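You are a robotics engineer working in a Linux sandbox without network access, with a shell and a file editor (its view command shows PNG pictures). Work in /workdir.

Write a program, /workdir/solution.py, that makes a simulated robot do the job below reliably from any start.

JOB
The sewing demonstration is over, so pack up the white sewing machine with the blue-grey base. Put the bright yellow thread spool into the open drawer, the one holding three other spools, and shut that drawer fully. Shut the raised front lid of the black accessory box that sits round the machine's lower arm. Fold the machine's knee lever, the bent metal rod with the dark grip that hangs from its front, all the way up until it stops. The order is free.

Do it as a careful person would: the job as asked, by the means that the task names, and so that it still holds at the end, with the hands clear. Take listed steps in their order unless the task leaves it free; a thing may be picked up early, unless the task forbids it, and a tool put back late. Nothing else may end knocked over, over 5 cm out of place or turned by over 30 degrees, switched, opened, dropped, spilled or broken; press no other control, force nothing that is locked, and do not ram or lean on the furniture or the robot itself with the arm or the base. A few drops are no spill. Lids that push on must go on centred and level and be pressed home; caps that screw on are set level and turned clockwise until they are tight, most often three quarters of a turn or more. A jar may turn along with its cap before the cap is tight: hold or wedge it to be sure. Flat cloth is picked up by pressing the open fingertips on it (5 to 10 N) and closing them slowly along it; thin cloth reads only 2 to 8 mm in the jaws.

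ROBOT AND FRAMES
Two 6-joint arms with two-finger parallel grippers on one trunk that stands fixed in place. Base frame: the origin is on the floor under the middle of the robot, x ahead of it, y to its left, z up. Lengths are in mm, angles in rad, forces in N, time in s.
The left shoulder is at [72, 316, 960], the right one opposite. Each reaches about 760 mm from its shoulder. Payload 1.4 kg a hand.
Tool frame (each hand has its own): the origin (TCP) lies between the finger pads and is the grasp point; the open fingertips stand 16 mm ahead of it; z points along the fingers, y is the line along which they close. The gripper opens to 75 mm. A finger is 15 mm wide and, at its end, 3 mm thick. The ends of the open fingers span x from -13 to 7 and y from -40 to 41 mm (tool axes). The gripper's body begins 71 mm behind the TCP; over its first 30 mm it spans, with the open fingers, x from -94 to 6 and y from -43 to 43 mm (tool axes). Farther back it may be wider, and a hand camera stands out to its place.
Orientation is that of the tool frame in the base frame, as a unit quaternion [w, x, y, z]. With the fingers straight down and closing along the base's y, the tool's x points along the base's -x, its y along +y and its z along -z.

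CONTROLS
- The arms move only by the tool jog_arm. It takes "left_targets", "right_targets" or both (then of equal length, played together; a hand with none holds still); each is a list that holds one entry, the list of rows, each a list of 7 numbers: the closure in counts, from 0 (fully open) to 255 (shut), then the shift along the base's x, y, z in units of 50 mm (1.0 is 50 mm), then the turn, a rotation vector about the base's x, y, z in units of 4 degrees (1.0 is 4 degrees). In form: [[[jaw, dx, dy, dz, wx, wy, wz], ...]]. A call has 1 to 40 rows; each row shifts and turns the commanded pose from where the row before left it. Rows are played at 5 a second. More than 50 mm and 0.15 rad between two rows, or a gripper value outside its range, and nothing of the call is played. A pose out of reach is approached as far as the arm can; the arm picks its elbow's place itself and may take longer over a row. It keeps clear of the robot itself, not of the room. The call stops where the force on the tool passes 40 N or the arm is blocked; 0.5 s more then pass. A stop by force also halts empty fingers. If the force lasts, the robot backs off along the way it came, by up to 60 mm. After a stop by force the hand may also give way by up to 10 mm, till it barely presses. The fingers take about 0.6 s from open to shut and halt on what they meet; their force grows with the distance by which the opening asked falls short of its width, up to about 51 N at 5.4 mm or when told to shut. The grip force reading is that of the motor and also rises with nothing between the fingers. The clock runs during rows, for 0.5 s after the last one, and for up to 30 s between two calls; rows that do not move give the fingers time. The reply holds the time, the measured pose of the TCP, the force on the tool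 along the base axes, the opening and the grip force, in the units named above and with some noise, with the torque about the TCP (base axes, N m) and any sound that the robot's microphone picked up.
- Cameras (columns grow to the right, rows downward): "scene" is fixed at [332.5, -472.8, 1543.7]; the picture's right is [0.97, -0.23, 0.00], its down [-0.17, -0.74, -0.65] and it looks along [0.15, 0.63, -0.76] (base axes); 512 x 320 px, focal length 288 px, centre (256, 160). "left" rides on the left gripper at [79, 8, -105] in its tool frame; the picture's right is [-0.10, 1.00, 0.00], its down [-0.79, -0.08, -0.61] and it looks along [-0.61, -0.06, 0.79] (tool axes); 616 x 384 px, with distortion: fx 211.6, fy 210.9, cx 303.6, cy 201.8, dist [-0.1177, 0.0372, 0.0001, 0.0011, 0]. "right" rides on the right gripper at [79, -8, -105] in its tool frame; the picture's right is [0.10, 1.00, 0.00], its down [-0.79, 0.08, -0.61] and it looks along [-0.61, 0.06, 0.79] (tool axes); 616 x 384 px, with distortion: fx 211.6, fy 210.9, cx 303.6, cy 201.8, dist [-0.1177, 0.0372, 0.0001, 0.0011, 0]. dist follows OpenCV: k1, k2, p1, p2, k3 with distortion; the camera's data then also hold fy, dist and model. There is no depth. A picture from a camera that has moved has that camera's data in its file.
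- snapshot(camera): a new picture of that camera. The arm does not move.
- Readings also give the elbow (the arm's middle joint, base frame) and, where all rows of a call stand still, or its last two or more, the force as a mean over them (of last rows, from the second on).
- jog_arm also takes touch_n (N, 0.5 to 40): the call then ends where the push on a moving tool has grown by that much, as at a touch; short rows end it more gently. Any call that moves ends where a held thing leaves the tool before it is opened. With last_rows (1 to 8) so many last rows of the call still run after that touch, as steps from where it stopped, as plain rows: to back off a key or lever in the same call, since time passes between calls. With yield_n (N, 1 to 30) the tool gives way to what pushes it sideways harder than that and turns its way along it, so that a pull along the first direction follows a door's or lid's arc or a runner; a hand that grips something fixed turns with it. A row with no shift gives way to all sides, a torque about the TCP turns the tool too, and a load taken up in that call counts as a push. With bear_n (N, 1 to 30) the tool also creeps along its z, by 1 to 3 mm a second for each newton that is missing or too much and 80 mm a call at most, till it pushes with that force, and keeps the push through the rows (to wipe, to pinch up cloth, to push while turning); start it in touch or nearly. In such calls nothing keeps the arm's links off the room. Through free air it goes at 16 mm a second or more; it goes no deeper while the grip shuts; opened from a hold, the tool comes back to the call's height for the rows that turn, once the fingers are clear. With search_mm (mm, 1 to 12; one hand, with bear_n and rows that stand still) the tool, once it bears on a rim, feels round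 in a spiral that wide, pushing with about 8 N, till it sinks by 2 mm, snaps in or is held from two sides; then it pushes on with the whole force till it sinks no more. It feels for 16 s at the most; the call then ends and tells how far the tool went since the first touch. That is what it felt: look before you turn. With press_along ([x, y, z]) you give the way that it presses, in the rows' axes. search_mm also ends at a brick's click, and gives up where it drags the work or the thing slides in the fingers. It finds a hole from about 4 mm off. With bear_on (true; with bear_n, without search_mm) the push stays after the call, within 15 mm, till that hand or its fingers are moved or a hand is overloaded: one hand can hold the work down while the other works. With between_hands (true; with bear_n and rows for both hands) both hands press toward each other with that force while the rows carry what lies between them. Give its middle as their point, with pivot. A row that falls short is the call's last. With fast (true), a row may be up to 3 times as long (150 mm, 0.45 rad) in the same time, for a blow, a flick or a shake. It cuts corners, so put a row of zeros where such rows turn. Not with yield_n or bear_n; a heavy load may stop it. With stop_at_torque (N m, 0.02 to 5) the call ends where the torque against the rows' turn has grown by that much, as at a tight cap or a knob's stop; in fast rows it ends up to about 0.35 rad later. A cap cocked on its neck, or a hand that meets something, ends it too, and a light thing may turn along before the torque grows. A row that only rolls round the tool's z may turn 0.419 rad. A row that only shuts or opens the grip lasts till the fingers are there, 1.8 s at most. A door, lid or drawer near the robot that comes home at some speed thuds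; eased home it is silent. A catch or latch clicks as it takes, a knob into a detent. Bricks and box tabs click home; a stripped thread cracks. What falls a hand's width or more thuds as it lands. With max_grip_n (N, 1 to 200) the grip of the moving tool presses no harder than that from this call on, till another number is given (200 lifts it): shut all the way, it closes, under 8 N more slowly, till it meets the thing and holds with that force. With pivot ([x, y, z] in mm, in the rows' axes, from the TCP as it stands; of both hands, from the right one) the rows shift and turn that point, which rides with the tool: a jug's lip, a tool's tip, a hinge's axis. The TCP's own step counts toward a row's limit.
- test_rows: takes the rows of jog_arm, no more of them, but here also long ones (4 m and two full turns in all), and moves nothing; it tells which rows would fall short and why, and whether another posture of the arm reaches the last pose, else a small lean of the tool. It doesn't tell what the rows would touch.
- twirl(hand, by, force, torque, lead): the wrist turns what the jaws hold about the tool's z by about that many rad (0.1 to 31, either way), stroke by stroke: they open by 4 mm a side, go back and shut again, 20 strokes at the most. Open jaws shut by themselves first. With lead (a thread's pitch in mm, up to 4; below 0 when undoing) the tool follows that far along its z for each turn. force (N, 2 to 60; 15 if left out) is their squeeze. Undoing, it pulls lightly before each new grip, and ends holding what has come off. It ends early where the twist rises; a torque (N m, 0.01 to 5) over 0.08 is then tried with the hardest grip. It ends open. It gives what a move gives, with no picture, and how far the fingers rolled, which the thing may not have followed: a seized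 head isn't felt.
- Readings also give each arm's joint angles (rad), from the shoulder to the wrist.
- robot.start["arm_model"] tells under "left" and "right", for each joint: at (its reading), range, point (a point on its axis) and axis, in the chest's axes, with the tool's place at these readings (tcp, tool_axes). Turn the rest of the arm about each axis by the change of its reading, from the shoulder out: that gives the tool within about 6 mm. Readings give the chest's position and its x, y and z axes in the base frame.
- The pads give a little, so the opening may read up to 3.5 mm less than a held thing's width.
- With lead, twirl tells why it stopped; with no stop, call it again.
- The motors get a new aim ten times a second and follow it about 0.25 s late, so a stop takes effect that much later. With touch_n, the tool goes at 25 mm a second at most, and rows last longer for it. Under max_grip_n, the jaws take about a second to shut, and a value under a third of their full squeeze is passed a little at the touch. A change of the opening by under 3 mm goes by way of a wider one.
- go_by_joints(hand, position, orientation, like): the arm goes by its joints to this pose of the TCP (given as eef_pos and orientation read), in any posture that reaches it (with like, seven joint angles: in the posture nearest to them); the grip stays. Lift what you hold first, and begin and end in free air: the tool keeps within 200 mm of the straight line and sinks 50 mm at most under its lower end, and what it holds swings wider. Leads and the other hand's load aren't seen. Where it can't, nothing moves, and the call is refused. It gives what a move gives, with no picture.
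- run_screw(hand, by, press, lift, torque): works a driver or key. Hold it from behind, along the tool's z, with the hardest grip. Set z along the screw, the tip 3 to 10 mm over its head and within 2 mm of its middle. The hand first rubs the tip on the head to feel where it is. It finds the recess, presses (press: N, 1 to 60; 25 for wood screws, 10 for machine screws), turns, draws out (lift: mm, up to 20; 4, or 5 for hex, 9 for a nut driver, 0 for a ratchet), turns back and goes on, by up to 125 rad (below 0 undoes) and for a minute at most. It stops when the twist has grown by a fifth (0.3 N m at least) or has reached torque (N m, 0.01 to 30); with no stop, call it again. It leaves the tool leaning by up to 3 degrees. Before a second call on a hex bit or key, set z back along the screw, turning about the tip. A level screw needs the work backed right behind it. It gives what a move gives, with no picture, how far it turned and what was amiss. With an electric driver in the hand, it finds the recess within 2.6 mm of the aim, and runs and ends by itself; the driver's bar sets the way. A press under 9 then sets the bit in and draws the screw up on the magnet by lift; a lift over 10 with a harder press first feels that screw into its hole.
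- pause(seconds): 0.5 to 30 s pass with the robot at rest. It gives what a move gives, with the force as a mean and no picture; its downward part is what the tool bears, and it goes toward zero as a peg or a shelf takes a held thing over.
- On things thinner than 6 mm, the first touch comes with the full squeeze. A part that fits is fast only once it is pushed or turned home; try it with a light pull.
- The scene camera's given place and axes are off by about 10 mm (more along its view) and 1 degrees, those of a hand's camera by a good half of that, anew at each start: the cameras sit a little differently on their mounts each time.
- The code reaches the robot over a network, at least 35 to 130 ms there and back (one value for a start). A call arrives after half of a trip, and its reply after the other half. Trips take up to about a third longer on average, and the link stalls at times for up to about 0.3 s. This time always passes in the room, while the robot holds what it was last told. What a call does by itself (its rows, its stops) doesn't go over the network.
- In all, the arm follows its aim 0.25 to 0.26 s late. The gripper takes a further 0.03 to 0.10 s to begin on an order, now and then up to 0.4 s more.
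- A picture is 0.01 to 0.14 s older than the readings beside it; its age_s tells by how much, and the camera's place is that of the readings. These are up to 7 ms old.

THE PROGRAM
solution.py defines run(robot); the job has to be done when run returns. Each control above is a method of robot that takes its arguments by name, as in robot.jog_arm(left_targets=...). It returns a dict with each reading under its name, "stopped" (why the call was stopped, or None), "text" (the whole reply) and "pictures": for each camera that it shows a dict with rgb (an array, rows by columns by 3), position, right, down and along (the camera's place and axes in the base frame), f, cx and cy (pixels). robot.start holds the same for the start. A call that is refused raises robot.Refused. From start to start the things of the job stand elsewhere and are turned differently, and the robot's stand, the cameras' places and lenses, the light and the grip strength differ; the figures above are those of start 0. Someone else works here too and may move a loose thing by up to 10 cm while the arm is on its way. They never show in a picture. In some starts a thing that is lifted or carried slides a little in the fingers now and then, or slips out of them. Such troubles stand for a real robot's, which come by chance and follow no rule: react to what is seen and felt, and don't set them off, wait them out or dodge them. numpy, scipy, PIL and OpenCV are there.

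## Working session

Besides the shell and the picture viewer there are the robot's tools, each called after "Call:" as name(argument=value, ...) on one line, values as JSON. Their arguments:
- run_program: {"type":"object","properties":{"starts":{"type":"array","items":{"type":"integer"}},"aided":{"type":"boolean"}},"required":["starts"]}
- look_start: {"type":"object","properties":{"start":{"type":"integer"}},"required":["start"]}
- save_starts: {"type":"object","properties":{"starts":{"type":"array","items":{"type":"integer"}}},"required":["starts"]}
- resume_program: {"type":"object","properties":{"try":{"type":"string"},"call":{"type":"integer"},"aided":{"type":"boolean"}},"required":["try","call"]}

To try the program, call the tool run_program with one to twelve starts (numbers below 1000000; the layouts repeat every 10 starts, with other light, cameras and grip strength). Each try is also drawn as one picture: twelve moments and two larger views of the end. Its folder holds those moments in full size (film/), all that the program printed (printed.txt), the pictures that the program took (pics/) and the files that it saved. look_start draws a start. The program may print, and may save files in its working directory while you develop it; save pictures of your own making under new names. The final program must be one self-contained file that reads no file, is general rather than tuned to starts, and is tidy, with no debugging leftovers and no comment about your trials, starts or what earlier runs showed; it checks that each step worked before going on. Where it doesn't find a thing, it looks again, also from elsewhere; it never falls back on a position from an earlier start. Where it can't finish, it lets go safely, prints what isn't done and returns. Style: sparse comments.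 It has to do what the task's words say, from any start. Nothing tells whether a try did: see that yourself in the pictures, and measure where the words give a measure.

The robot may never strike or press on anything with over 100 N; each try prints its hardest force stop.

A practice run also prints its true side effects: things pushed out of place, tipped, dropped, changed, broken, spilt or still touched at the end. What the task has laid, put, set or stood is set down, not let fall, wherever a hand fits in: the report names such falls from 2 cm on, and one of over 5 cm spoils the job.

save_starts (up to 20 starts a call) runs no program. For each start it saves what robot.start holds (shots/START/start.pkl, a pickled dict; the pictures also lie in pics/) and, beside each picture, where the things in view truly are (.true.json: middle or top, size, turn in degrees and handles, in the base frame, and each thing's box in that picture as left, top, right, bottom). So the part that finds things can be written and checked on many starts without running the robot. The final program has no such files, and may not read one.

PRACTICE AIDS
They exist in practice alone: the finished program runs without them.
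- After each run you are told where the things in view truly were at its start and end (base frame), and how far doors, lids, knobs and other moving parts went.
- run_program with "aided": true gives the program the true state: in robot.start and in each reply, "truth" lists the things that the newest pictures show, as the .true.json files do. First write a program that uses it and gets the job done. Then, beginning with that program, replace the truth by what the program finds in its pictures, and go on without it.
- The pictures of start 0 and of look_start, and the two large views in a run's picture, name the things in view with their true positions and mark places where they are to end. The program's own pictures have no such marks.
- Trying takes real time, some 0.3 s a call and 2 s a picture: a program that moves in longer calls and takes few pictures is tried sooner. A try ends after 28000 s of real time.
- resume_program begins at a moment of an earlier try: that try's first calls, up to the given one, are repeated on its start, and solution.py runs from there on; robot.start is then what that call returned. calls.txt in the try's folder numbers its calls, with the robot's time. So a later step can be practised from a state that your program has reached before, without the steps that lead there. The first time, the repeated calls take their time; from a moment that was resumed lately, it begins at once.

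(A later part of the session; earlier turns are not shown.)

```bash
cd /workdir && ls && wc -l src/*.py solution.py && cat mk.sh d.sh && cat src/a_geom.py
```

```text
d.sh
dev
mk.sh
pics
runs
shots
solution.py
src
start0
tab.py
v
   300 src/a_geom.py
   370 src/b_vision.py
   386 src/c_arm.py
   409 src/d_job.py
  1504 solution.py
  2969 total
#!/bin/bash
cd /workdir; cat src/?_*.py "$@" dev/logger.py > solution.py
#!/bin/bash
sed 's/array//g;s/np.float64//g;s/  */ /g;s/\([0-9]\.[0-9][0-9]\)[0-9]*/\1/g;s/\[ /[/g' /workdir/runs/$1/dbg.txt
"""Pack up the sewing machine: stow the spool, shut drawer and lid, fold the knee lever.

Planning is done in the bench frame (x into the bench, y to its left, z up, origin under
the middle of the open drawer). Edges of the bench and of the fingers in the pictures give
that frame, the arms' joint errors and the cameras' mounts.
"""
from contextlib import suppress
from functools import partial
from itertools import product

import cv2
import numpy as np
from scipy.optimize import least_squares
from scipy.spatial.transform import Rotation

X, Y, Z = np.eye(3)
HANDS = ("left", "right")


class Failed(Exception):
    """A step did not work."""


# ---------------------------------------------------------------- poses (4 x 4 matrices)

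def turn(vector):
    vector = np.asarray(vector, float)
    matrices = Rotation.from_rotvec(vector.reshape(-1, 3)).as_matrix()
    return matrices.reshape(vector.shape + (3,))


def about(axis, angle):
    return turn(np.asarray(angle, float)[..., None] * axis)


def pose(rotation=np.eye(3), place=np.zeros(3)):
    place = np.asarray(place, float)
    out = np.zeros(np.broadcast_shapes(rotation.shape[:-2], place.shape[:-1]) + (4, 4))
    out[..., :3, :3], out[..., :3, 3], out[..., 3, 3] = rotation, place, 1
    return out


def carry(frame, points):
    return points @ np.swapaxes(frame[..., :3, :3], -1, -2) + frame[..., None, :3, 3]


def nudge(frame, step):
    return frame @ pose(turn(step[..., :3]), step[..., 3:])


def between(first, second):
    change = np.linalg.inv(first) @ second
    return np.r_[Rotation.from_matrix(change[:3, :3]).as_rotvec(), change[:3, 3]]


def attitude(heading, lean, roll=0):
    """Tool axes from degrees: fingers lean from straight down toward the heading."""
    return (about(Z, np.radians(heading)) @ about(Y, np.radians(180 - np.asarray(lean)))
            @ about(Z, np.radians(roll)))


def backed(tools, distances):
    """Tool poses drawn back along their fingers by each of the distances."""
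    return tools[..., None, :, :] @ pose(place=-np.outer(distances, Z))


def moved(frame, way, distances):
    return pose(place=np.multiply.outer(distances, way)) @ frame


def unit(vectors):
    return vectors / np.maximum(np.linalg.norm(vectors, axis=-1, keepdims=True), 1e-9)


def grid(*axes):
    return np.array(list(product(*axes)), float).T


def along(corners, spacing):
    """Points on a polyline."""
    corners = np.asarray(corners, float)
    parts = [np.linspace(a, b, int(np.linalg.norm(b - a) / spacing) + 1, endpoint=False)
             for a, b in zip(corners, corners[1:])]
    return np.vstack(parts + [corners[-1:]])


def slopes(function, steps):
    """Jacobian at zero by forward differences."""
    base = function(np.zeros(len(steps)))
    return np.stack([(function(row) - base) / row.sum() for row in np.diag(steps)], -1)


def search(score, low, high, rng, count=300, rounds=6):
    """Evolutionary search for the parameters with the best score."""
    low, high = np.asarray(low, float), np.asarray(high, float)
    crowd = rng.uniform(low, high, (3 * count, len(low)))
    values = score(crowd)
    for _ in range(rounds):
        order = np.argsort(-values)[:max(count // 10, 8)]
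        crowd, values = crowd[order], values[order]
        a, b, c = (rng.choice(crowd, count) for _ in range(3))
        fresh = a + rng.uniform(0, 0.8, (count, 1)) * (b - c)
        fresh += rng.normal(size=fresh.shape) * (high - low) * rng.uniform(0, 0.3, (count, 1)) ** 2
        fresh = np.clip(fresh, low, high)
        crowd, values = np.vstack([crowd, fresh]), np.r_[values, score(fresh)]
    return crowd[values.argmax()], values.max()


# ---------------------------------------------------------------- the bench

TABLE_TOP, MAT_TOP, DRAWER_FLOOR = 800, 808, 634
DRAWER_FACE, DRAWER_TRAVEL = -146, 150
LID_HINGE, LID_SPAN, LID_RAISED, LID_TOP = np.array([65, 0, 858]), (-60, 100), 100, 865
LEVER_PIVOT, LEVER_RADIUS, LEVER_FOLDED = np.array([73, -203, 851]), 5, 80
LEVER_BENDS = np.array([(0, 0, 0), (-110, 0, 0), (-145, 0, -5), (-179, 0, -29),
                        (-192, 0, -89), (-193, 0, -151), (-186, 0, -218), (-180, 0, -300)])
SPOOL_PROFILE = [(17.5, -25), (14.9, 25)]
SPOOL = np.array([(r * np.cos(a), r * np.sin(a), z) for r, z in SPOOL_PROFILE
                  for a in np.linspace(0, 2 * np.pi, 20, endpoint=False)])

# Boxes: x from, x to, y from, y to, z from, z to.
MAT = (1, 289, -348, 252, TABLE_TOP, MAT_TOP)
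MACHINE_BASE = (63, 230, -255, 97, MAT_TOP, 828)
FURNITURE = [
    MAT,
    (-19, 600, -1500, 318, 775, TABLE_TOP),
    (-560, -19, -1500, -305, 776, TABLE_TOP),   # side table
    (-520, -19, -1500, -335, 0, 776),
    (4, 600, -1500, 271, 752, 775),             # apron
    (4, 600, 172, 271, 0, 752),
    (4, 600, -1500, -172, 600, 752),
    (35, 600, 318, 385, 770, 798),              # ledge
    (-47, 600, 410, 2000, 795, 830),            # left table
    (-15, 600, 440, 2000, 0, 795),
]
MACHINE = [
    MACHINE_BASE,
    (105, 185, -125, 95, 828, 889),             # lower arm
    (85, 205, -237, -125, 828, 890),            # pillar
    (92, 200, -232, -125, 890, 1010),
    (92, 200, -262, 85, 1010, 1095),            # upper arm
    (100, 190, 0, 85, 970, 1010),               # head
    (125, 165, 40, 75, 889, 970),               # needle
    (76, 100, -172, -78, 1015, 1110),           # stitch controls
]
ACCESSORY_BOX = (66, 215, -62, 104, 828, 860)
CLUTTER = [
    (85, 360, 300, 415, 798, 842),              # glasses, sockets
    (-6, 134, 478, 1000, 830, 940),             # cartons
    (140, 600, 430, 2000, 830, 880),
    (215, 600, 480, 2000, 830, 1120),           # old machines
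    (40, 400, 170, 355, 1140, 1500),            # lamps
    (190, 400, -160, 30, 1150, 1500),
    (180, 400, -560, -370, TABLE_TOP, 1500),
    (400, 600, -1500, 2000, TABLE_TOP, 2000),   # shelves
]
DRAWER_FRONT = [(DRAWER_FACE, -128, -169, 169, 622, 752), (-168, -146, -42, 42, 708, 742)]
DRAWER_TRAY = [(-128, 150, 147, 158, 622, 721), (-128, 150, -158, -147, 622, 721),
               (-128, -117, -147, 147, 622, 721), (-128, 150, -147, 147, 622, DRAWER_FLOOR)]
DRAWER_CONTENTS = [(-72, -28, 50, 128, 634, 701), (-108, -95, -93, 75, 634, 641),
                   (-37, -3, -8, 26, 634, 678), (-26, 6, -59, -27, 634, 678),
                   (-16, 16, -111, -79, 634, 678)]

# Edges: from, to, way to the brighter side, side that they are seen from.
FIXED_EDGES = [
    ((1, -340, 800.4), (1, 245, 800.4), -X, Z),
    ((8, 252, 800), (282, 252, 800), Y, Y), ((8, 253, 807), (282, 253, 807), Y, -Y),
    ((8, -348, 800), (282, -348, 800), -Y, -Y), ((8, -348, 806), (282, -348, 806), -Y, Y),
    ((289, -340, 807), (289, 245, 807), X, Z),
    ((-19, -295, 775), (-19, 310, 775), Z, -X),
    ((-15, 318, 800), (30, 318, 800), -Y, Z),
    ((-19, 318, 778), (-19, 318, 798), -Y, -Y),
    ((-400, -306, 798), (-30, -306, 798), -Y, Z),
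    ((3, 271, 450), (3, 271, 760), -Y, -Y),
    ((67, -55, 827.5), (67, 75, 827.5), -Z, -X),
    ((67, -59, 832), (67, -59, 854), -Y, Y),
]
DRAWER_EDGES = [
    ((-128.5, -162, 752), (-128.5, 162, 752), -X, Z),
    ((-146, -162, 628), (-146, 162, 628), Z, -X),
    ((-146, 168, 632), (-146, 168, 745), -Y, -Y), ((-146, -167, 632), (-146, -167, 745), Y, Y),
    ((-120, 157, 721), (-10, 157, 721), -Y, -Y), ((-120, -157, 721), (-10, -157, 721), Y, Y),
]


def slid(boxes, shift):
    return [(b[0] + shift, b[1] + shift, *b[2:]) for b in boxes]


def lever_points(angle, points=LEVER_BENDS):
    return LEVER_PIVOT + np.asarray(points) @ about(Y, np.radians(angle)).T


def lid_points(angles, radii, lifts):
    """Points at a radius from the lid's hinge, lifted off its plane."""
    local = np.stack(np.broadcast_arrays(radii, 0, lifts), -1)
    return LID_HINGE + (about(Y, -np.radians(angles)) @ local[..., None])[..., 0]


def box_distance(points, boxes):
    """Signed distance from each point to the nearest box."""
    x, y, z = np.moveaxis(points, -1, 0).astype(np.float32, order="C")
    nearest = np.full(x.shape, np.inf, np.float32)
    for x0, x1, y0, y1, z0, z1 in np.float32(boxes):
        a, b, c = np.maximum(x0 - x, x - x1), np.maximum(y0 - y, y - y1), np.maximum(z0 - z, z - z1)
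        outside = np.sqrt(np.maximum(a, 0) ** 2 + np.maximum(b, 0) ** 2 + np.maximum(c, 0) ** 2)
        nearest = np.minimum(nearest, outside + np.minimum(np.maximum(np.maximum(a, b), c), 0))
    return nearest


def hidden(points, eye, boxes):
    boxes = np.asarray(boxes, float)
    ray = (eye - points + 1e-6)[:, None]
    low = (boxes[:, 0::2] + 2.5 - points[:, None]) / ray
    high = (boxes[:, 1::2] - 2.5 - points[:, None]) / ray
    enter, leave = np.minimum(low, high).max(-1), np.maximum(low, high).min(-1)
    return ((enter < leave) & (leave > 0) & (enter < 1)).any(1)


def edge_marks(edges, eye, shift=0):
    """Rows of a point on an edge, one beside it on the edge and one on the bright side."""
    marks = []
    for start, end, bright, facing in edges:
        points = along([start, end], 9) + shift * X
        points = points[unit(eye - points) @ facing > 0.05]
        marks.append(np.stack([points, points + unit(np.subtract(end, start)), points + bright], 1))
    return np.vstack(marks)


# ---------------------------------------------------------------- the arms' build

FULL_OPENING, FINGERTIP = 75, 16
SHOULDER, UPPER_ARM, FOREARM = np.array([20, 0, 41]), 264 * Z, np.array([245, 0, 60])
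WRIST, WRIST_TO_TCP = -74 * Z, np.array([44, 0, 166.3])
SAG = np.radians([0, 0.05, 0.07, 0.3, 0, 0])    # per N m
TRUNK = [(-200, 135, -420, 420, 820, 925), (-200, 110, -110, 110, 0, 820),
         (-200, 40, -60, 60, 925, 2000)]
PALM, PALM_RADII = np.array([(-40, 0, -65), (-5, 0, -15)]), np.array([80, 50])

# Hull of one shut finger, and the outline of the open right hand that its camera sees.
FINGER = np.vstack([
    along([(7, 24, -70), (7, 23, -51), (7, 7, -12), (7, 2, 16), (-7, 2, 16), (-46, 9, -31),
           (-64, 20, -50), (-94, 24, -55), (-94, 24, -70), (7, 24, -70)], 9),
    along([(7, 23, -51), (-94, 24, -55), (-94, 0, -55)], 14)])
FINGER_OUTLINE = [
    [(-47.6, -39.9, -26.7), (-7.4, -37.1, 13.2), (6.6, -37.4, 15.6)],
    [(6.6, -39.6, 15.6), (6.6, -44.5, -12.2), (6.5, -60.1, -49.6), (4.2, -62, -68.9),
     (-25.2, -62.5, -68.5)],
    [(7.3, -24.8, -64), (7, -2.3, -63.9), (6.3, -2.6, -72.1)],
    [(-25.1, 61.1, -62.4), (8, 60.9, -62.6), (8, 60.6, -54.4), (7.3, 44, -12.3), (7.5, 39, 15.6)],
    [(7.4, 37.4, 15.6), (-6, 37.1, 14.1), (-43.1, 36.7, -41.2)],
]


def finger_points(opening):
    one = FINGER + opening / 2 * Y
    return [one, one * [1, -1, 1]]


def body_points():
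    ring = np.array([(6, 43, 0), (-94, 43, 0), (-94, -43, 0), (6, -43, 0), (6, 43, 0)])
    palm = along([(6, 0, -64), (-94, 0, -64)], 14)
    return np.vstack([palm] + [along(ring + z * Z, 22)[1:] for z in (-71, -86, -101)])


def forward(q):
    """Tool pose and the places of shoulder, elbow and both wrist joints, from the arm's foot."""
    a, b, c, d, e, f = np.moveaxis(q, -1, 0)
    swing = about(Z, a)
    hand = swing @ about(Y, b + c + d - np.pi)
    links = [swing @ SHOULDER, swing @ about(Y, b) @ UPPER_ARM,
             swing @ about(Y, b + c - np.pi / 2) @ FOREARM, hand @ WRIST]
    joints = np.cumsum(np.stack(links, -2), -2)
    axes = hand @ about(X, np.pi / 2 - e) @ about(Z, -f) * [-1, 1, -1]
    return pose(axes, joints[..., 3, :] + axes @ WRIST_TO_TCP), joints


def inverse(tool):
    """Joint angles for tool poses, and the reach that is left over (below 0: too far)."""
    wrist = tool[..., :3, 3] - tool[..., :3, :3] @ WRIST_TO_TCP
    a = np.arctan2(wrist[..., 1], wrist[..., 0])
    m = about(Z, -a) @ tool[..., :3, :3] * [-1, 1, -1]
    pitch = np.arctan2(m[..., 0, 2], m[..., 2, 2])
    out = np.hypot(wrist[..., 0], wrist[..., 1]) - SHOULDER[0] - WRIST[2] * np.sin(pitch)
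    up = wrist[..., 2] - SHOULDER[2] - WRIST[2] * np.cos(pitch)
    upper, fore = UPPER_ARM[2], np.linalg.norm(FOREARM)
    cosine = (out ** 2 + up ** 2 - upper ** 2 - fore ** 2) / (2 * upper * fore)
    bend = np.arccos(np.clip(cosine, -1, 0.992))
    b = np.arctan2(out, up) - np.arctan2(fore * np.sin(bend), upper + fore * np.cos(bend))
    c = bend + np.arctan2(FOREARM[2], FOREARM[0])
    e = np.pi / 2 + np.arcsin(np.clip(m[..., 1, 2], -1, 1))
    f = -np.arctan2(m[..., 1, 0], m[..., 1, 1])
    return np.stack([a, b, c, pitch + np.pi - b - c, e, f], -1), upper + fore - np.hypot(out, up)


def sag(q):
    tool, joints = forward(q)
    out = np.vstack([joints[:3], tool[:3, 3]]) @ about(Z, q[0])[:, 0]
    weights = np.array([0, 12, 14, 5])
    return SAG * np.r_[0, [weights[i:] @ (out[i:] - out[i]) / 1000 for i in range(3)], 0, 0]
```

```bash
cd /workdir && cat src/b_vision.py
```

```text
# ---------------------------------------------------------------- pictures

GOOD_SHARE = 0.5


class Picture:
    def __init__(self, name, data, joints=None, opening=FULL_OPENING):
        self.name, self.joints, self.opening = name, joints, opening
        self.rgb = np.asarray(data["rgb"], np.float32)
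        self.focal = np.array([data["f"], data.get("fy", data["f"])])
        self.centre = np.array([data["cx"], data["cy"]])
        self.lens = np.asarray(data.get("dist", np.zeros(5)), float)
        self.open = np.ones(self.rgb.shape[:2], np.float32)
        self.pose, self.share = np.eye(4), 0
        self.tone = np.sqrt(self.rgb[..., 0] + 20)
        self.gradients = {}

    def project(self, points, camera=None):
        camera = self.pose if camera is None else camera
        local = (points - camera[:3, 3]) @ camera[:3, :3]
        flat = np.clip(local[..., :2] / np.maximum(local[..., 2:], 1e-3), -5, 5)
        square = (flat ** 2).sum(-1, keepdims=True)
        k1, k2, p1, p2, k3 = self.lens
        gain = 1 + square * (k1 + square * (k2 + square * k3)) + 2 * (flat @ [p2, p1])[..., None]
        return (flat * gain + square * [p2, p1]) * self.focal + self.centre

    @staticmethod
    def read(image, pixels):
        pixels = np.clip(pixels, -9, 9999).astype(np.float32)
        values = cv2.remap(image, pixels.reshape(-1, pixels.shape[-2], 2), None, cv2.INTER_LINEAR)
        return values.reshape(pixels.shape[:-1] + image.shape[2:])

    def shows(self, points, boxes):
        return ((self.read(self.open, self.project(points)) > 0.99)
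                & ~hidden(points, self.pose[:3, 3], boxes))

    def normals(self, marks, camera=None):
        at, beside, bright = np.moveaxis(self.project(marks, camera), -2, 0)
        normals = unit((beside - at)[..., ::-1] * [1, -1])
        return normals * np.sign((normals * (bright - at)).sum(-1, keepdims=True))

    def contrast(self, pixels, normals, blur=0.8):
        """How clearly the picture brightens along the normals, from -1 to 1."""
        if blur not in self.gradients:
            down, right = np.gradient(cv2.GaussianBlur(self.tone, (0, 0), blur))
            self.gradients[blur] = np.dstack([right, down]) * np.float32(blur + 0.7)
        gradient = self.read(self.gradients[blur], pixels)
        size = np.linalg.norm(gradient, axis=-1) + 1e-6
        return ((gradient * normals).sum(-1) / size) ** 3 * size / (size + 0.8)

    def cover(self, points, camera):
        outline = cv2.convexHull(np.int32(np.clip(self.project(points, camera), -2000, 2000)))
        cv2.fillConvexPoly(self.open, outline, 0)
        cv2.polylines(self.open, [outline], True, 0, 5)

    def colours(self, blur):
        return np.moveaxis(cv2.GaussianBlur(self.rgb, (0, 0), blur) + 3, -1, 0)

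    def materials(self):
        red, green, blue = self.colours(1.2)
        return {"mat": (green > 1.2 * red) & (green > 1.1 * blue) & (green < 150),
                "wood": (red > 1.25 * blue) & (green > 0.7 * red) & (red > 0.95 * green) & (red > 70),
                "white": (red < 1.2 * blue) & (blue < 1.25 * red) & (green > 115),
                "black": (red < 45) & (green < 45) & (green < 1.2 * red)}


def fit_edges(pixels_of, normals, contrast, rng):
    """Six camera parameters (unit prior) that lay model edges on the picture's edges.

    Returns them with their covariance and the share of the edge points found.
    """
    base, motion = pixels_of(np.zeros(6)), slopes(pixels_of, [0.05] * 6)
    across = np.einsum("na,nak->nk", normals, motion)
    stiffness = across.T @ across / len(across)
    crowd = np.zeros((1, 6))
    for spread, blur in ((60, 5.0), (5, 3.0), (3, 2.0), (1.5, 1.2)):
        shape = np.linalg.cholesky(np.linalg.inv(0.7 * np.eye(6) + stiffness / spread ** 2))
        crowd = np.vstack([crowd, rng.choice(crowd, 2500) + rng.normal(size=(2500, 6)) @ shape.T])
        pixels = base + np.einsum("nak,hk->hna", motion, crowd, optimize=True)
        score = contrast(pixels, normals, blur).mean(1) - 0.003 * (crowd ** 2).sum(1)
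        crowd = crowd[np.argsort(-score)[:40]]
    best = crowd[0]
    for reach in (5, 4, 3, 2, 2, 2):
        steps = np.linspace(-reach, reach, 41)
        profile = contrast(pixels_of(best)[:, None] + steps[:, None] * normals[:, None],
                           normals[:, None], 0.8)
        peak = (profile * np.exp(-0.5 * (steps / reach) ** 2)).argmax(1)
        strength = profile[np.arange(len(peak)), peak]
        crest = np.maximum(profile - 0.7 * strength[:, None], 1e-9)
        crest *= abs(steps - steps[peak, None]) < 2
        offset = crest @ steps / crest.sum(1)
        weight = np.clip(strength - 0.2, 0, 1) / (1 + (offset / (0.35 * reach)) ** 2) ** 2
        information = (across.T * weight) @ across + np.eye(6)
        best = best + np.linalg.solve(information, across.T @ (weight * offset) - best)
    return best, np.linalg.inv(information), np.mean((strength > 0.25) & (abs(offset) < 1))


def colour_model():
    """Points of the bench with the material that shows there, and their weight."""
    def fill(box, spacing):
        return grid(*[np.linspace(low, high, int((high - low) / spacing) + 3)[1:-1]
                      for low, high in zip(box[0::2], box[1::2])]).T

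    mat = np.vstack([along([(200, -335, 806), (12, -335, 806), (12, 240, 806), (45, 240, 806),
                            (45, -290, 806), (120, -290, 806)], 25),
                     fill((200, 289, 110, 252, 800, 808), 45)])
    wood = np.vstack([along([(180, -362, 800), (-12, -362, 800), (-12, 270, 800), (280, 270, 800)], 30),
                      along([(-20, 154, 715), (-137, 154, 735), (-137, -154, 735), (-20, -154, 715)], 25),
                      along([(-40, -320, 800), (-300, -320, 800)], 50)])
    white = np.vstack([fill(box, 70) for box in MACHINE[1:6]])
    return {"mat": (mat, 0.45), "wood": (wood, 0.3), "white": (white, 0.2),
            "black": (fill((62, 80, -62, 104, 835, 865), 20), 0.05)}


def bench_guesses(picture, camera, rng):
    """The likeliest bench frames, by where its colours lie in the picture."""
    model, materials = colour_model(), picture.materials()

    def frames(guesses):
        return pose(about(Z, guesses[:, 2]), guesses * [1, 1, 0])

    def agreement(guesses, blur):
        total = 0
        for name, (points, weight) in model.items():
            image = cv2.GaussianBlur(materials[name] * picture.open, (0, 0), blur)
            pixels = picture.project(carry(frames(guesses), points), camera)
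            total = total + weight * picture.read(image, pixels).mean(1)
        return total

    found = []
    for yaw in np.radians(np.arange(-90, 91, 10)):
        crowd = grid(np.arange(250, 1000, 30), np.arange(-660, 661, 30), [yaw]).T
        for blur in (6, 3, 1.5):
            score = agreement(crowd, blur)
            best = crowd[np.argsort(-score)[:8]]
            crowd = rng.choice(best, 300) + rng.normal(size=(300, 3)) * [2.5, 2.5, 0.009] * blur
        found.append((score.max(), *best[0]))
    return frames(np.array(sorted(found, reverse=True))[:3, 1:])


class Calibration:
    """Kalman filter over the bench's place and the errors of joints and camera mounts."""

    SPREADS = {"bench": [1e-4, 1e-4, 0.05, 25, 25, 2], "scene": [0.012] * 3 + [7, 7, 15],
               "joints": np.radians([0.9, 0.7, 0.7, 2.4, 2.4, 1.8]),
               "foot": [0.002] * 3 + [1.2] * 3, "mount": [0.007] * 3 + [3.5, 3.5, 8]}
    BLOCKS = ["bench", "scene"] + [f"{hand} {part}" for hand in HANDS
                                   for part in ("joints", "foot", "mount")]
    PLAY, WANDER = np.radians(0.1), 0.006   # change of a joint's error: per look, per rad moved

    def __init__(self, bench, feet, mounts):
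        self.guess, self.feet, self.mounts = bench, feet, mounts
        self.state, self.postures = np.zeros(6 * len(self.BLOCKS)), {}
        self.cov = np.diag(np.concatenate([self.SPREADS[b.split()[-1]] for b in self.BLOCKS]) ** 2)

    def span(self, block):
        return 6 * self.BLOCKS.index(block) + np.arange(6)

    def part(self, block, change=0):
        return (self.state + change)[self.span(block)]

    def base(self, change=0):
        """The robot's base frame in the bench frame."""
        return np.linalg.inv(nudge(self.guess, self.part("bench", change)))

    def foot(self, hand, change=0):
        return self.base(change) @ nudge(self.feet[hand], self.part(hand + " foot", change))

    def mount(self, hand, change=0):
        return nudge(self.mounts[hand], self.part(hand + " mount", change))

    def true_joints(self, hand, read, change=0):
        return read + sag(read) + self.part(hand + " joints", change)

    def camera(self, picture, change=0):
        name = picture.name
        if name == "scene":
            return self.base(change) @ nudge(self.mounts[name], self.part(name, change))
        tool = forward(self.true_joints(name, picture.joints, change))[0]
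        return self.foot(name, change) @ tool @ self.mount(name, change)

    def absorb(self, camera_of, picture, marks, contrast, rng):
        """Fit the marks' edges and take the result in if they match; returns the share found."""
        before = camera_of(0)
        jacobian = slopes(lambda change: between(before, camera_of(change)), [1e-4] * len(self.state))
        prior = jacobian @ self.cov @ jacobian.T
        root = np.linalg.cholesky(prior)
        best, left_over, share = fit_edges(
            lambda z: picture.project(marks[:, 0], nudge(before, root @ z)),
            picture.normals(marks, before), contrast, rng)
        if share >= GOOD_SHARE:
            gain = self.cov @ jacobian.T @ np.linalg.inv(prior)
            for _ in range(3):
                self.state = self.state + gain @ between(camera_of(0), nudge(before, root @ best))
            self.cov = self.cov - gain @ (prior - root @ left_over @ root.T) @ gain.T
        return share

    def fit_fingers(self, pictures, rng):
        hand = pictures[0].name
        marks = []
        for corners in FINGER_OUTLINE:
            points = along(corners, 3) * [1, 1 if hand == "right" else -1, 1]
            middle = (points[1:] + points[:-1]) / 2
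            marks.append(np.stack([middle, points[1:], middle + [0.3, 0.5, 0.7]], 1))
        return self.absorb(lambda change: self.mount(hand, change), pictures[0], np.vstack(marks),
                           lambda *a: np.mean([abs(p.contrast(*a)) for p in pictures], 0), rng)

    def fit_bench(self, picture, room, rng):
        """Sets the picture's pose; returns the share of the bench's edges that it shows."""
        if picture.name in HANDS:
            joints = self.span(picture.name + " joints")
            travel = picture.joints - self.postures.get(picture.name, picture.joints)
            self.cov[joints, joints] += self.PLAY ** 2 + (self.WANDER * travel) ** 2
            self.postures[picture.name] = picture.joints
            for part in finger_points(picture.opening) + [body_points()]:
                picture.cover(part, self.mount(picture.name))
        picture.pose = self.camera(picture)
        marks = room.marks(picture.pose[:3, 3])
        marks = marks[picture.shows(marks[:, 0], room.opaque())]
        if len(marks) < 40:
            return 0
        share = self.absorb(lambda change: self.camera(picture, change), picture, marks,
                            picture.contrast, rng)
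        picture.pose = self.camera(picture)
        return share



def yellow_patches(picture):
    """The outline of each bright yellow patch, as pixels."""
    red, green, blue = picture.colours(0.7)
    purity = cv2.resize(np.where((red > 0.95 * green) & (red < 1.5 * green) & (green > 35),
                                 blue / green, 0.6), None, fx=3, fy=3)
    outlines, _ = cv2.findContours(np.uint8(purity < 0.3), cv2.RETR_EXTERNAL, cv2.CHAIN_APPROX_NONE)
    patches = []
    for outline in sorted(outlines, key=cv2.contourArea, reverse=True)[:12]:
        inside = cv2.drawContours(np.zeros(purity.shape, np.uint8), [outline], 0, 1, -1) > 0
        if inside.sum() > 200 and np.percentile(purity[inside], 30) < 0.19:
            patches.append((outline[:, 0] - 1) / 3)
    return patches


def spool_marks(eye):
    """Marks on the spool's visible edges, with the eye and the marks in the spool's frame."""
    ways = about(Z, np.radians(np.arange(0, 360, 12)))[:, :, 0]
    marks = []
    for radius, height in SPOOL_PROFILE:
        rim = radius * ways + height * Z
        seen = (((eye - rim) * ways).sum(1) > 0) | (eye[2] / height > 1)
        marks.append(np.stack([rim, rim + np.cross(Z, ways), 1.1 * rim], 1)[seen])
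    for side, (height, radius) in product((-1, 1), np.linspace((-20, 16.8), (20, 14.6), 14)):
        way = about(Z, side * np.arccos(min(radius / np.hypot(*eye[:2]), 1))) @ unit(eye * [1, 1, 0])
        marks.append(radius * way + height * Z + np.array([[0 * Z, Z, way]]))
    return np.vstack(marks)


def outline_misfit(picture, patch, spools):
    """By how much the patch falls short of the spool's thread or goes beyond the whole spool."""
    ways = about(Z, np.radians(np.arange(0, 360, 15)))[:, :2, 0].T
    extent = (patch @ ways).max(0) + 0.7
    points = carry(spools, SPOOL)
    sides = carry(spools, SPOOL * [1, 1, 0]) - spools[..., None, :3, 3]
    facing = (unit(sides) * unit(picture.pose[:3, 3] - points)).sum(-1, keepdims=True) > 0.1
    whole = (picture.project(points) @ ways).max(-2)
    thread = np.where(facing, carry(spools, SPOOL * [1, 1, 0.9]), spools[..., None, :3, 3])
    thread = (picture.project(thread) @ ways).max(-2)
    miss = np.clip(extent, thread, whole) - extent + 0.15 * ((whole + thread) / 2 - extent)
    miss /= 0.6 + 0.01 * np.ptp(patch @ ways, axis=0).mean()
    return np.where(miss > 0, np.arcsinh(miss), miss)


def fit_outline(picture, patch, pose_of, count):
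    best = least_squares(lambda z: np.r_[outline_misfit(picture, patch, pose_of(z)), z],
                         np.zeros(count), max_nfev=25)
    return best.cost, best.x


def fit_rims(picture, patch, pose_of, rough, rng):
    """Sharpen a fit of the spool on its edges."""
    marks = spool_marks(np.linalg.solve(pose_of(rough), picture.pose[:, 3])[:3])
    normals = picture.normals(carry(pose_of(rough), marks))
    gradients = np.gradient(cv2.GaussianBlur(picture.rgb / 20, (0, 0), 0.7), axis=(1, 0))
    motion = slopes(lambda z: picture.project(carry(pose_of(rough + z), SPOOL)).ravel(), [0.01] * len(rough))
    leeway = 0.5 + 0.04 * np.ptp(patch, axis=0).mean()
    shape = np.linalg.cholesky(np.linalg.inv(np.eye(len(rough)) / 4 + motion.T @ motion / len(motion) / leeway ** 2))

    def score(steps):
        z = rough + steps @ shape.T
        pixels = picture.project(carry(pose_of(z), marks[:, 0]))
        across = sum(picture.read(gradient, pixels) * normals[:, k, None] for k, gradient in enumerate(gradients))
        strength = np.log(np.linalg.norm(across, axis=-1) + 0.3).sum(1)
        return strength - 0.5 * (z ** 2).sum(1) - 0.1 * (outline_misfit(picture, patch, pose_of(z)) ** 2).sum(1)

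    return pose_of(rough + shape @ search(score, -np.ones(len(rough)), np.ones(len(rough)), rng, 120)[0])


def resting_spool(picture, room, rng):
    """The pose of the spool, standing or lying on something, if the picture shows it."""
    postures = [(np.eye(3), 0), (about(X, np.pi), 15)]
    postures += [(attitude(yaw, 86.5), 15) for yaw in range(0, 360, 60)]
    eye, solid, found = picture.pose[:3, 3], room.opaque(), []
    spreads = [60, 60, 1.3 if picture.share >= GOOD_SHARE else 3.5]
    for patch, (x0, x1, y0, y1, _, top) in product(yellow_patches(picture), room.surfaces()):
        places = grid(np.arange(x0, x1, 8), np.arange(y0, y1, 8), [top + 21]).T
        size = np.ptp(patch, axis=0).mean()
        expected = 45 * picture.focal[0] / np.linalg.norm(places - eye, axis=1)
        mismatch = np.linalg.norm(picture.project(places) - patch.mean(0), axis=1) / size
        mismatch += 0.5 * abs(np.log(size / expected))
        for axes, doubt in postures if mismatch.min() < 0.6 else []:
            place = np.r_[places[mismatch.argmin(), :2], top - (SPOOL @ axes[2]).min()]

            def pose_of(z, axes=axes, place=place):
                return pose(about(Z, z[..., 3]) @ axes, place + z[..., :3] * spreads)

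            cost, rough = fit_outline(picture, patch, pose_of, 4)
            foot = np.array([[*pose_of(rough)[:2, 3], top + 2]])
            if (box_distance(foot, [(x0, x1, y0, y1, 0, top)]) < 5 and box_distance(foot, solid) > -2
                    and not hidden(carry(pose_of(rough), SPOOL), eye, solid).all()):
                found.append((cost + doubt, patch, pose_of, rough))
    cost, *fit = min(found, key=lambda entry: entry[0], default=[np.inf])
    picture.misfit = cost  #DEV
    return fit_rims(picture, *fit, rng) if cost < 60 else None


def held_spool(picture, tool, load, rng):
    """The spool's pose in the tool frame, if the picture shows it between the fingers."""
    def pose_of(z):
        return tool @ pose(about(Y, 0.12 * z[..., 3]), z[..., :3] * [3, 1, 3]) @ load

    fits = [(*fit_outline(picture, patch, pose_of, 4), patch) for patch in yellow_patches(picture)]
    cost, rough, patch = min(fits, key=lambda fit: fit[0], default=[np.inf] * 3)
    picture.misfit = cost  #DEV
    return np.linalg.solve(tool, fit_rims(picture, patch, pose_of, rough, rng)) if cost < 90 else None


def shows_spool_end(picture, spool):
    """Whether the picture is yellower on the spool's upper end than round it."""
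    _, green, blue = picture.colours(1)
    end = SPOOL[SPOOL[:, 2] * spool[2, 2] > 0]
    on, around = (np.median(picture.read(blue / green, picture.project(carry(spool, end * [scale, scale, 1]))))
                  for scale in (0.55, 1.9))
    dbg("end", on, around)  #DEV
    return 0 < on < min(around - 0.08, 0.6)


def lid_looks_raised(picture):
    """Whether the black lid hides the white arm behind it; None where that place isn't in view."""
    points = lid_points(LID_RAISED, np.array([20, 25, 30]), 0)[:, None] + np.outer(np.arange(-50, 60, 5), Y)
    points = points.reshape(-1, 3)
    points = points[picture.shows(points, FURNITURE + MACHINE)]
    if len(points) < 10:
        return None
    dbg("lid tones", len(points), np.percentile(picture.read(picture.rgb, picture.project(points)).max(-1), [10, 50, 90]))  #DEV
    return bool(np.median(picture.read(picture.rgb, picture.project(points)).max(-1)) < 70)


def lever_angle(picture, room):
    """The angle at which both edges of the rod show best, or None where none stands out."""
    angles, rod, scores = np.arange(-4, LEVER_FOLDED + 4, 0.25), along(LEVER_BENDS[:-2], 5)[8:], []
    for angle in angles:
        points = lever_points(angle, rod)
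        ahead = np.gradient(points, axis=0)
        across = LEVER_RADIUS * unit(np.cross(ahead, picture.pose[:3, 3] - points))
        normals = picture.normals(np.stack([points, points + ahead, points + across], 1))
        edges = [abs(picture.contrast(picture.project(points + side * across), normals)) for side in (-1, 1)]
        scores.append(np.mean(np.sqrt(edges[0] * edges[1]) * picture.shows(points, room.opaque())))
    best, scores = angles[np.argmax(scores)], np.array(scores)
    dbg("lever angle", best, scores.max(), scores[abs(angles - best) > 6].max())  #DEV
    return best if scores.max() > 1.2 * scores[abs(angles - best) > 6].max() else None
```

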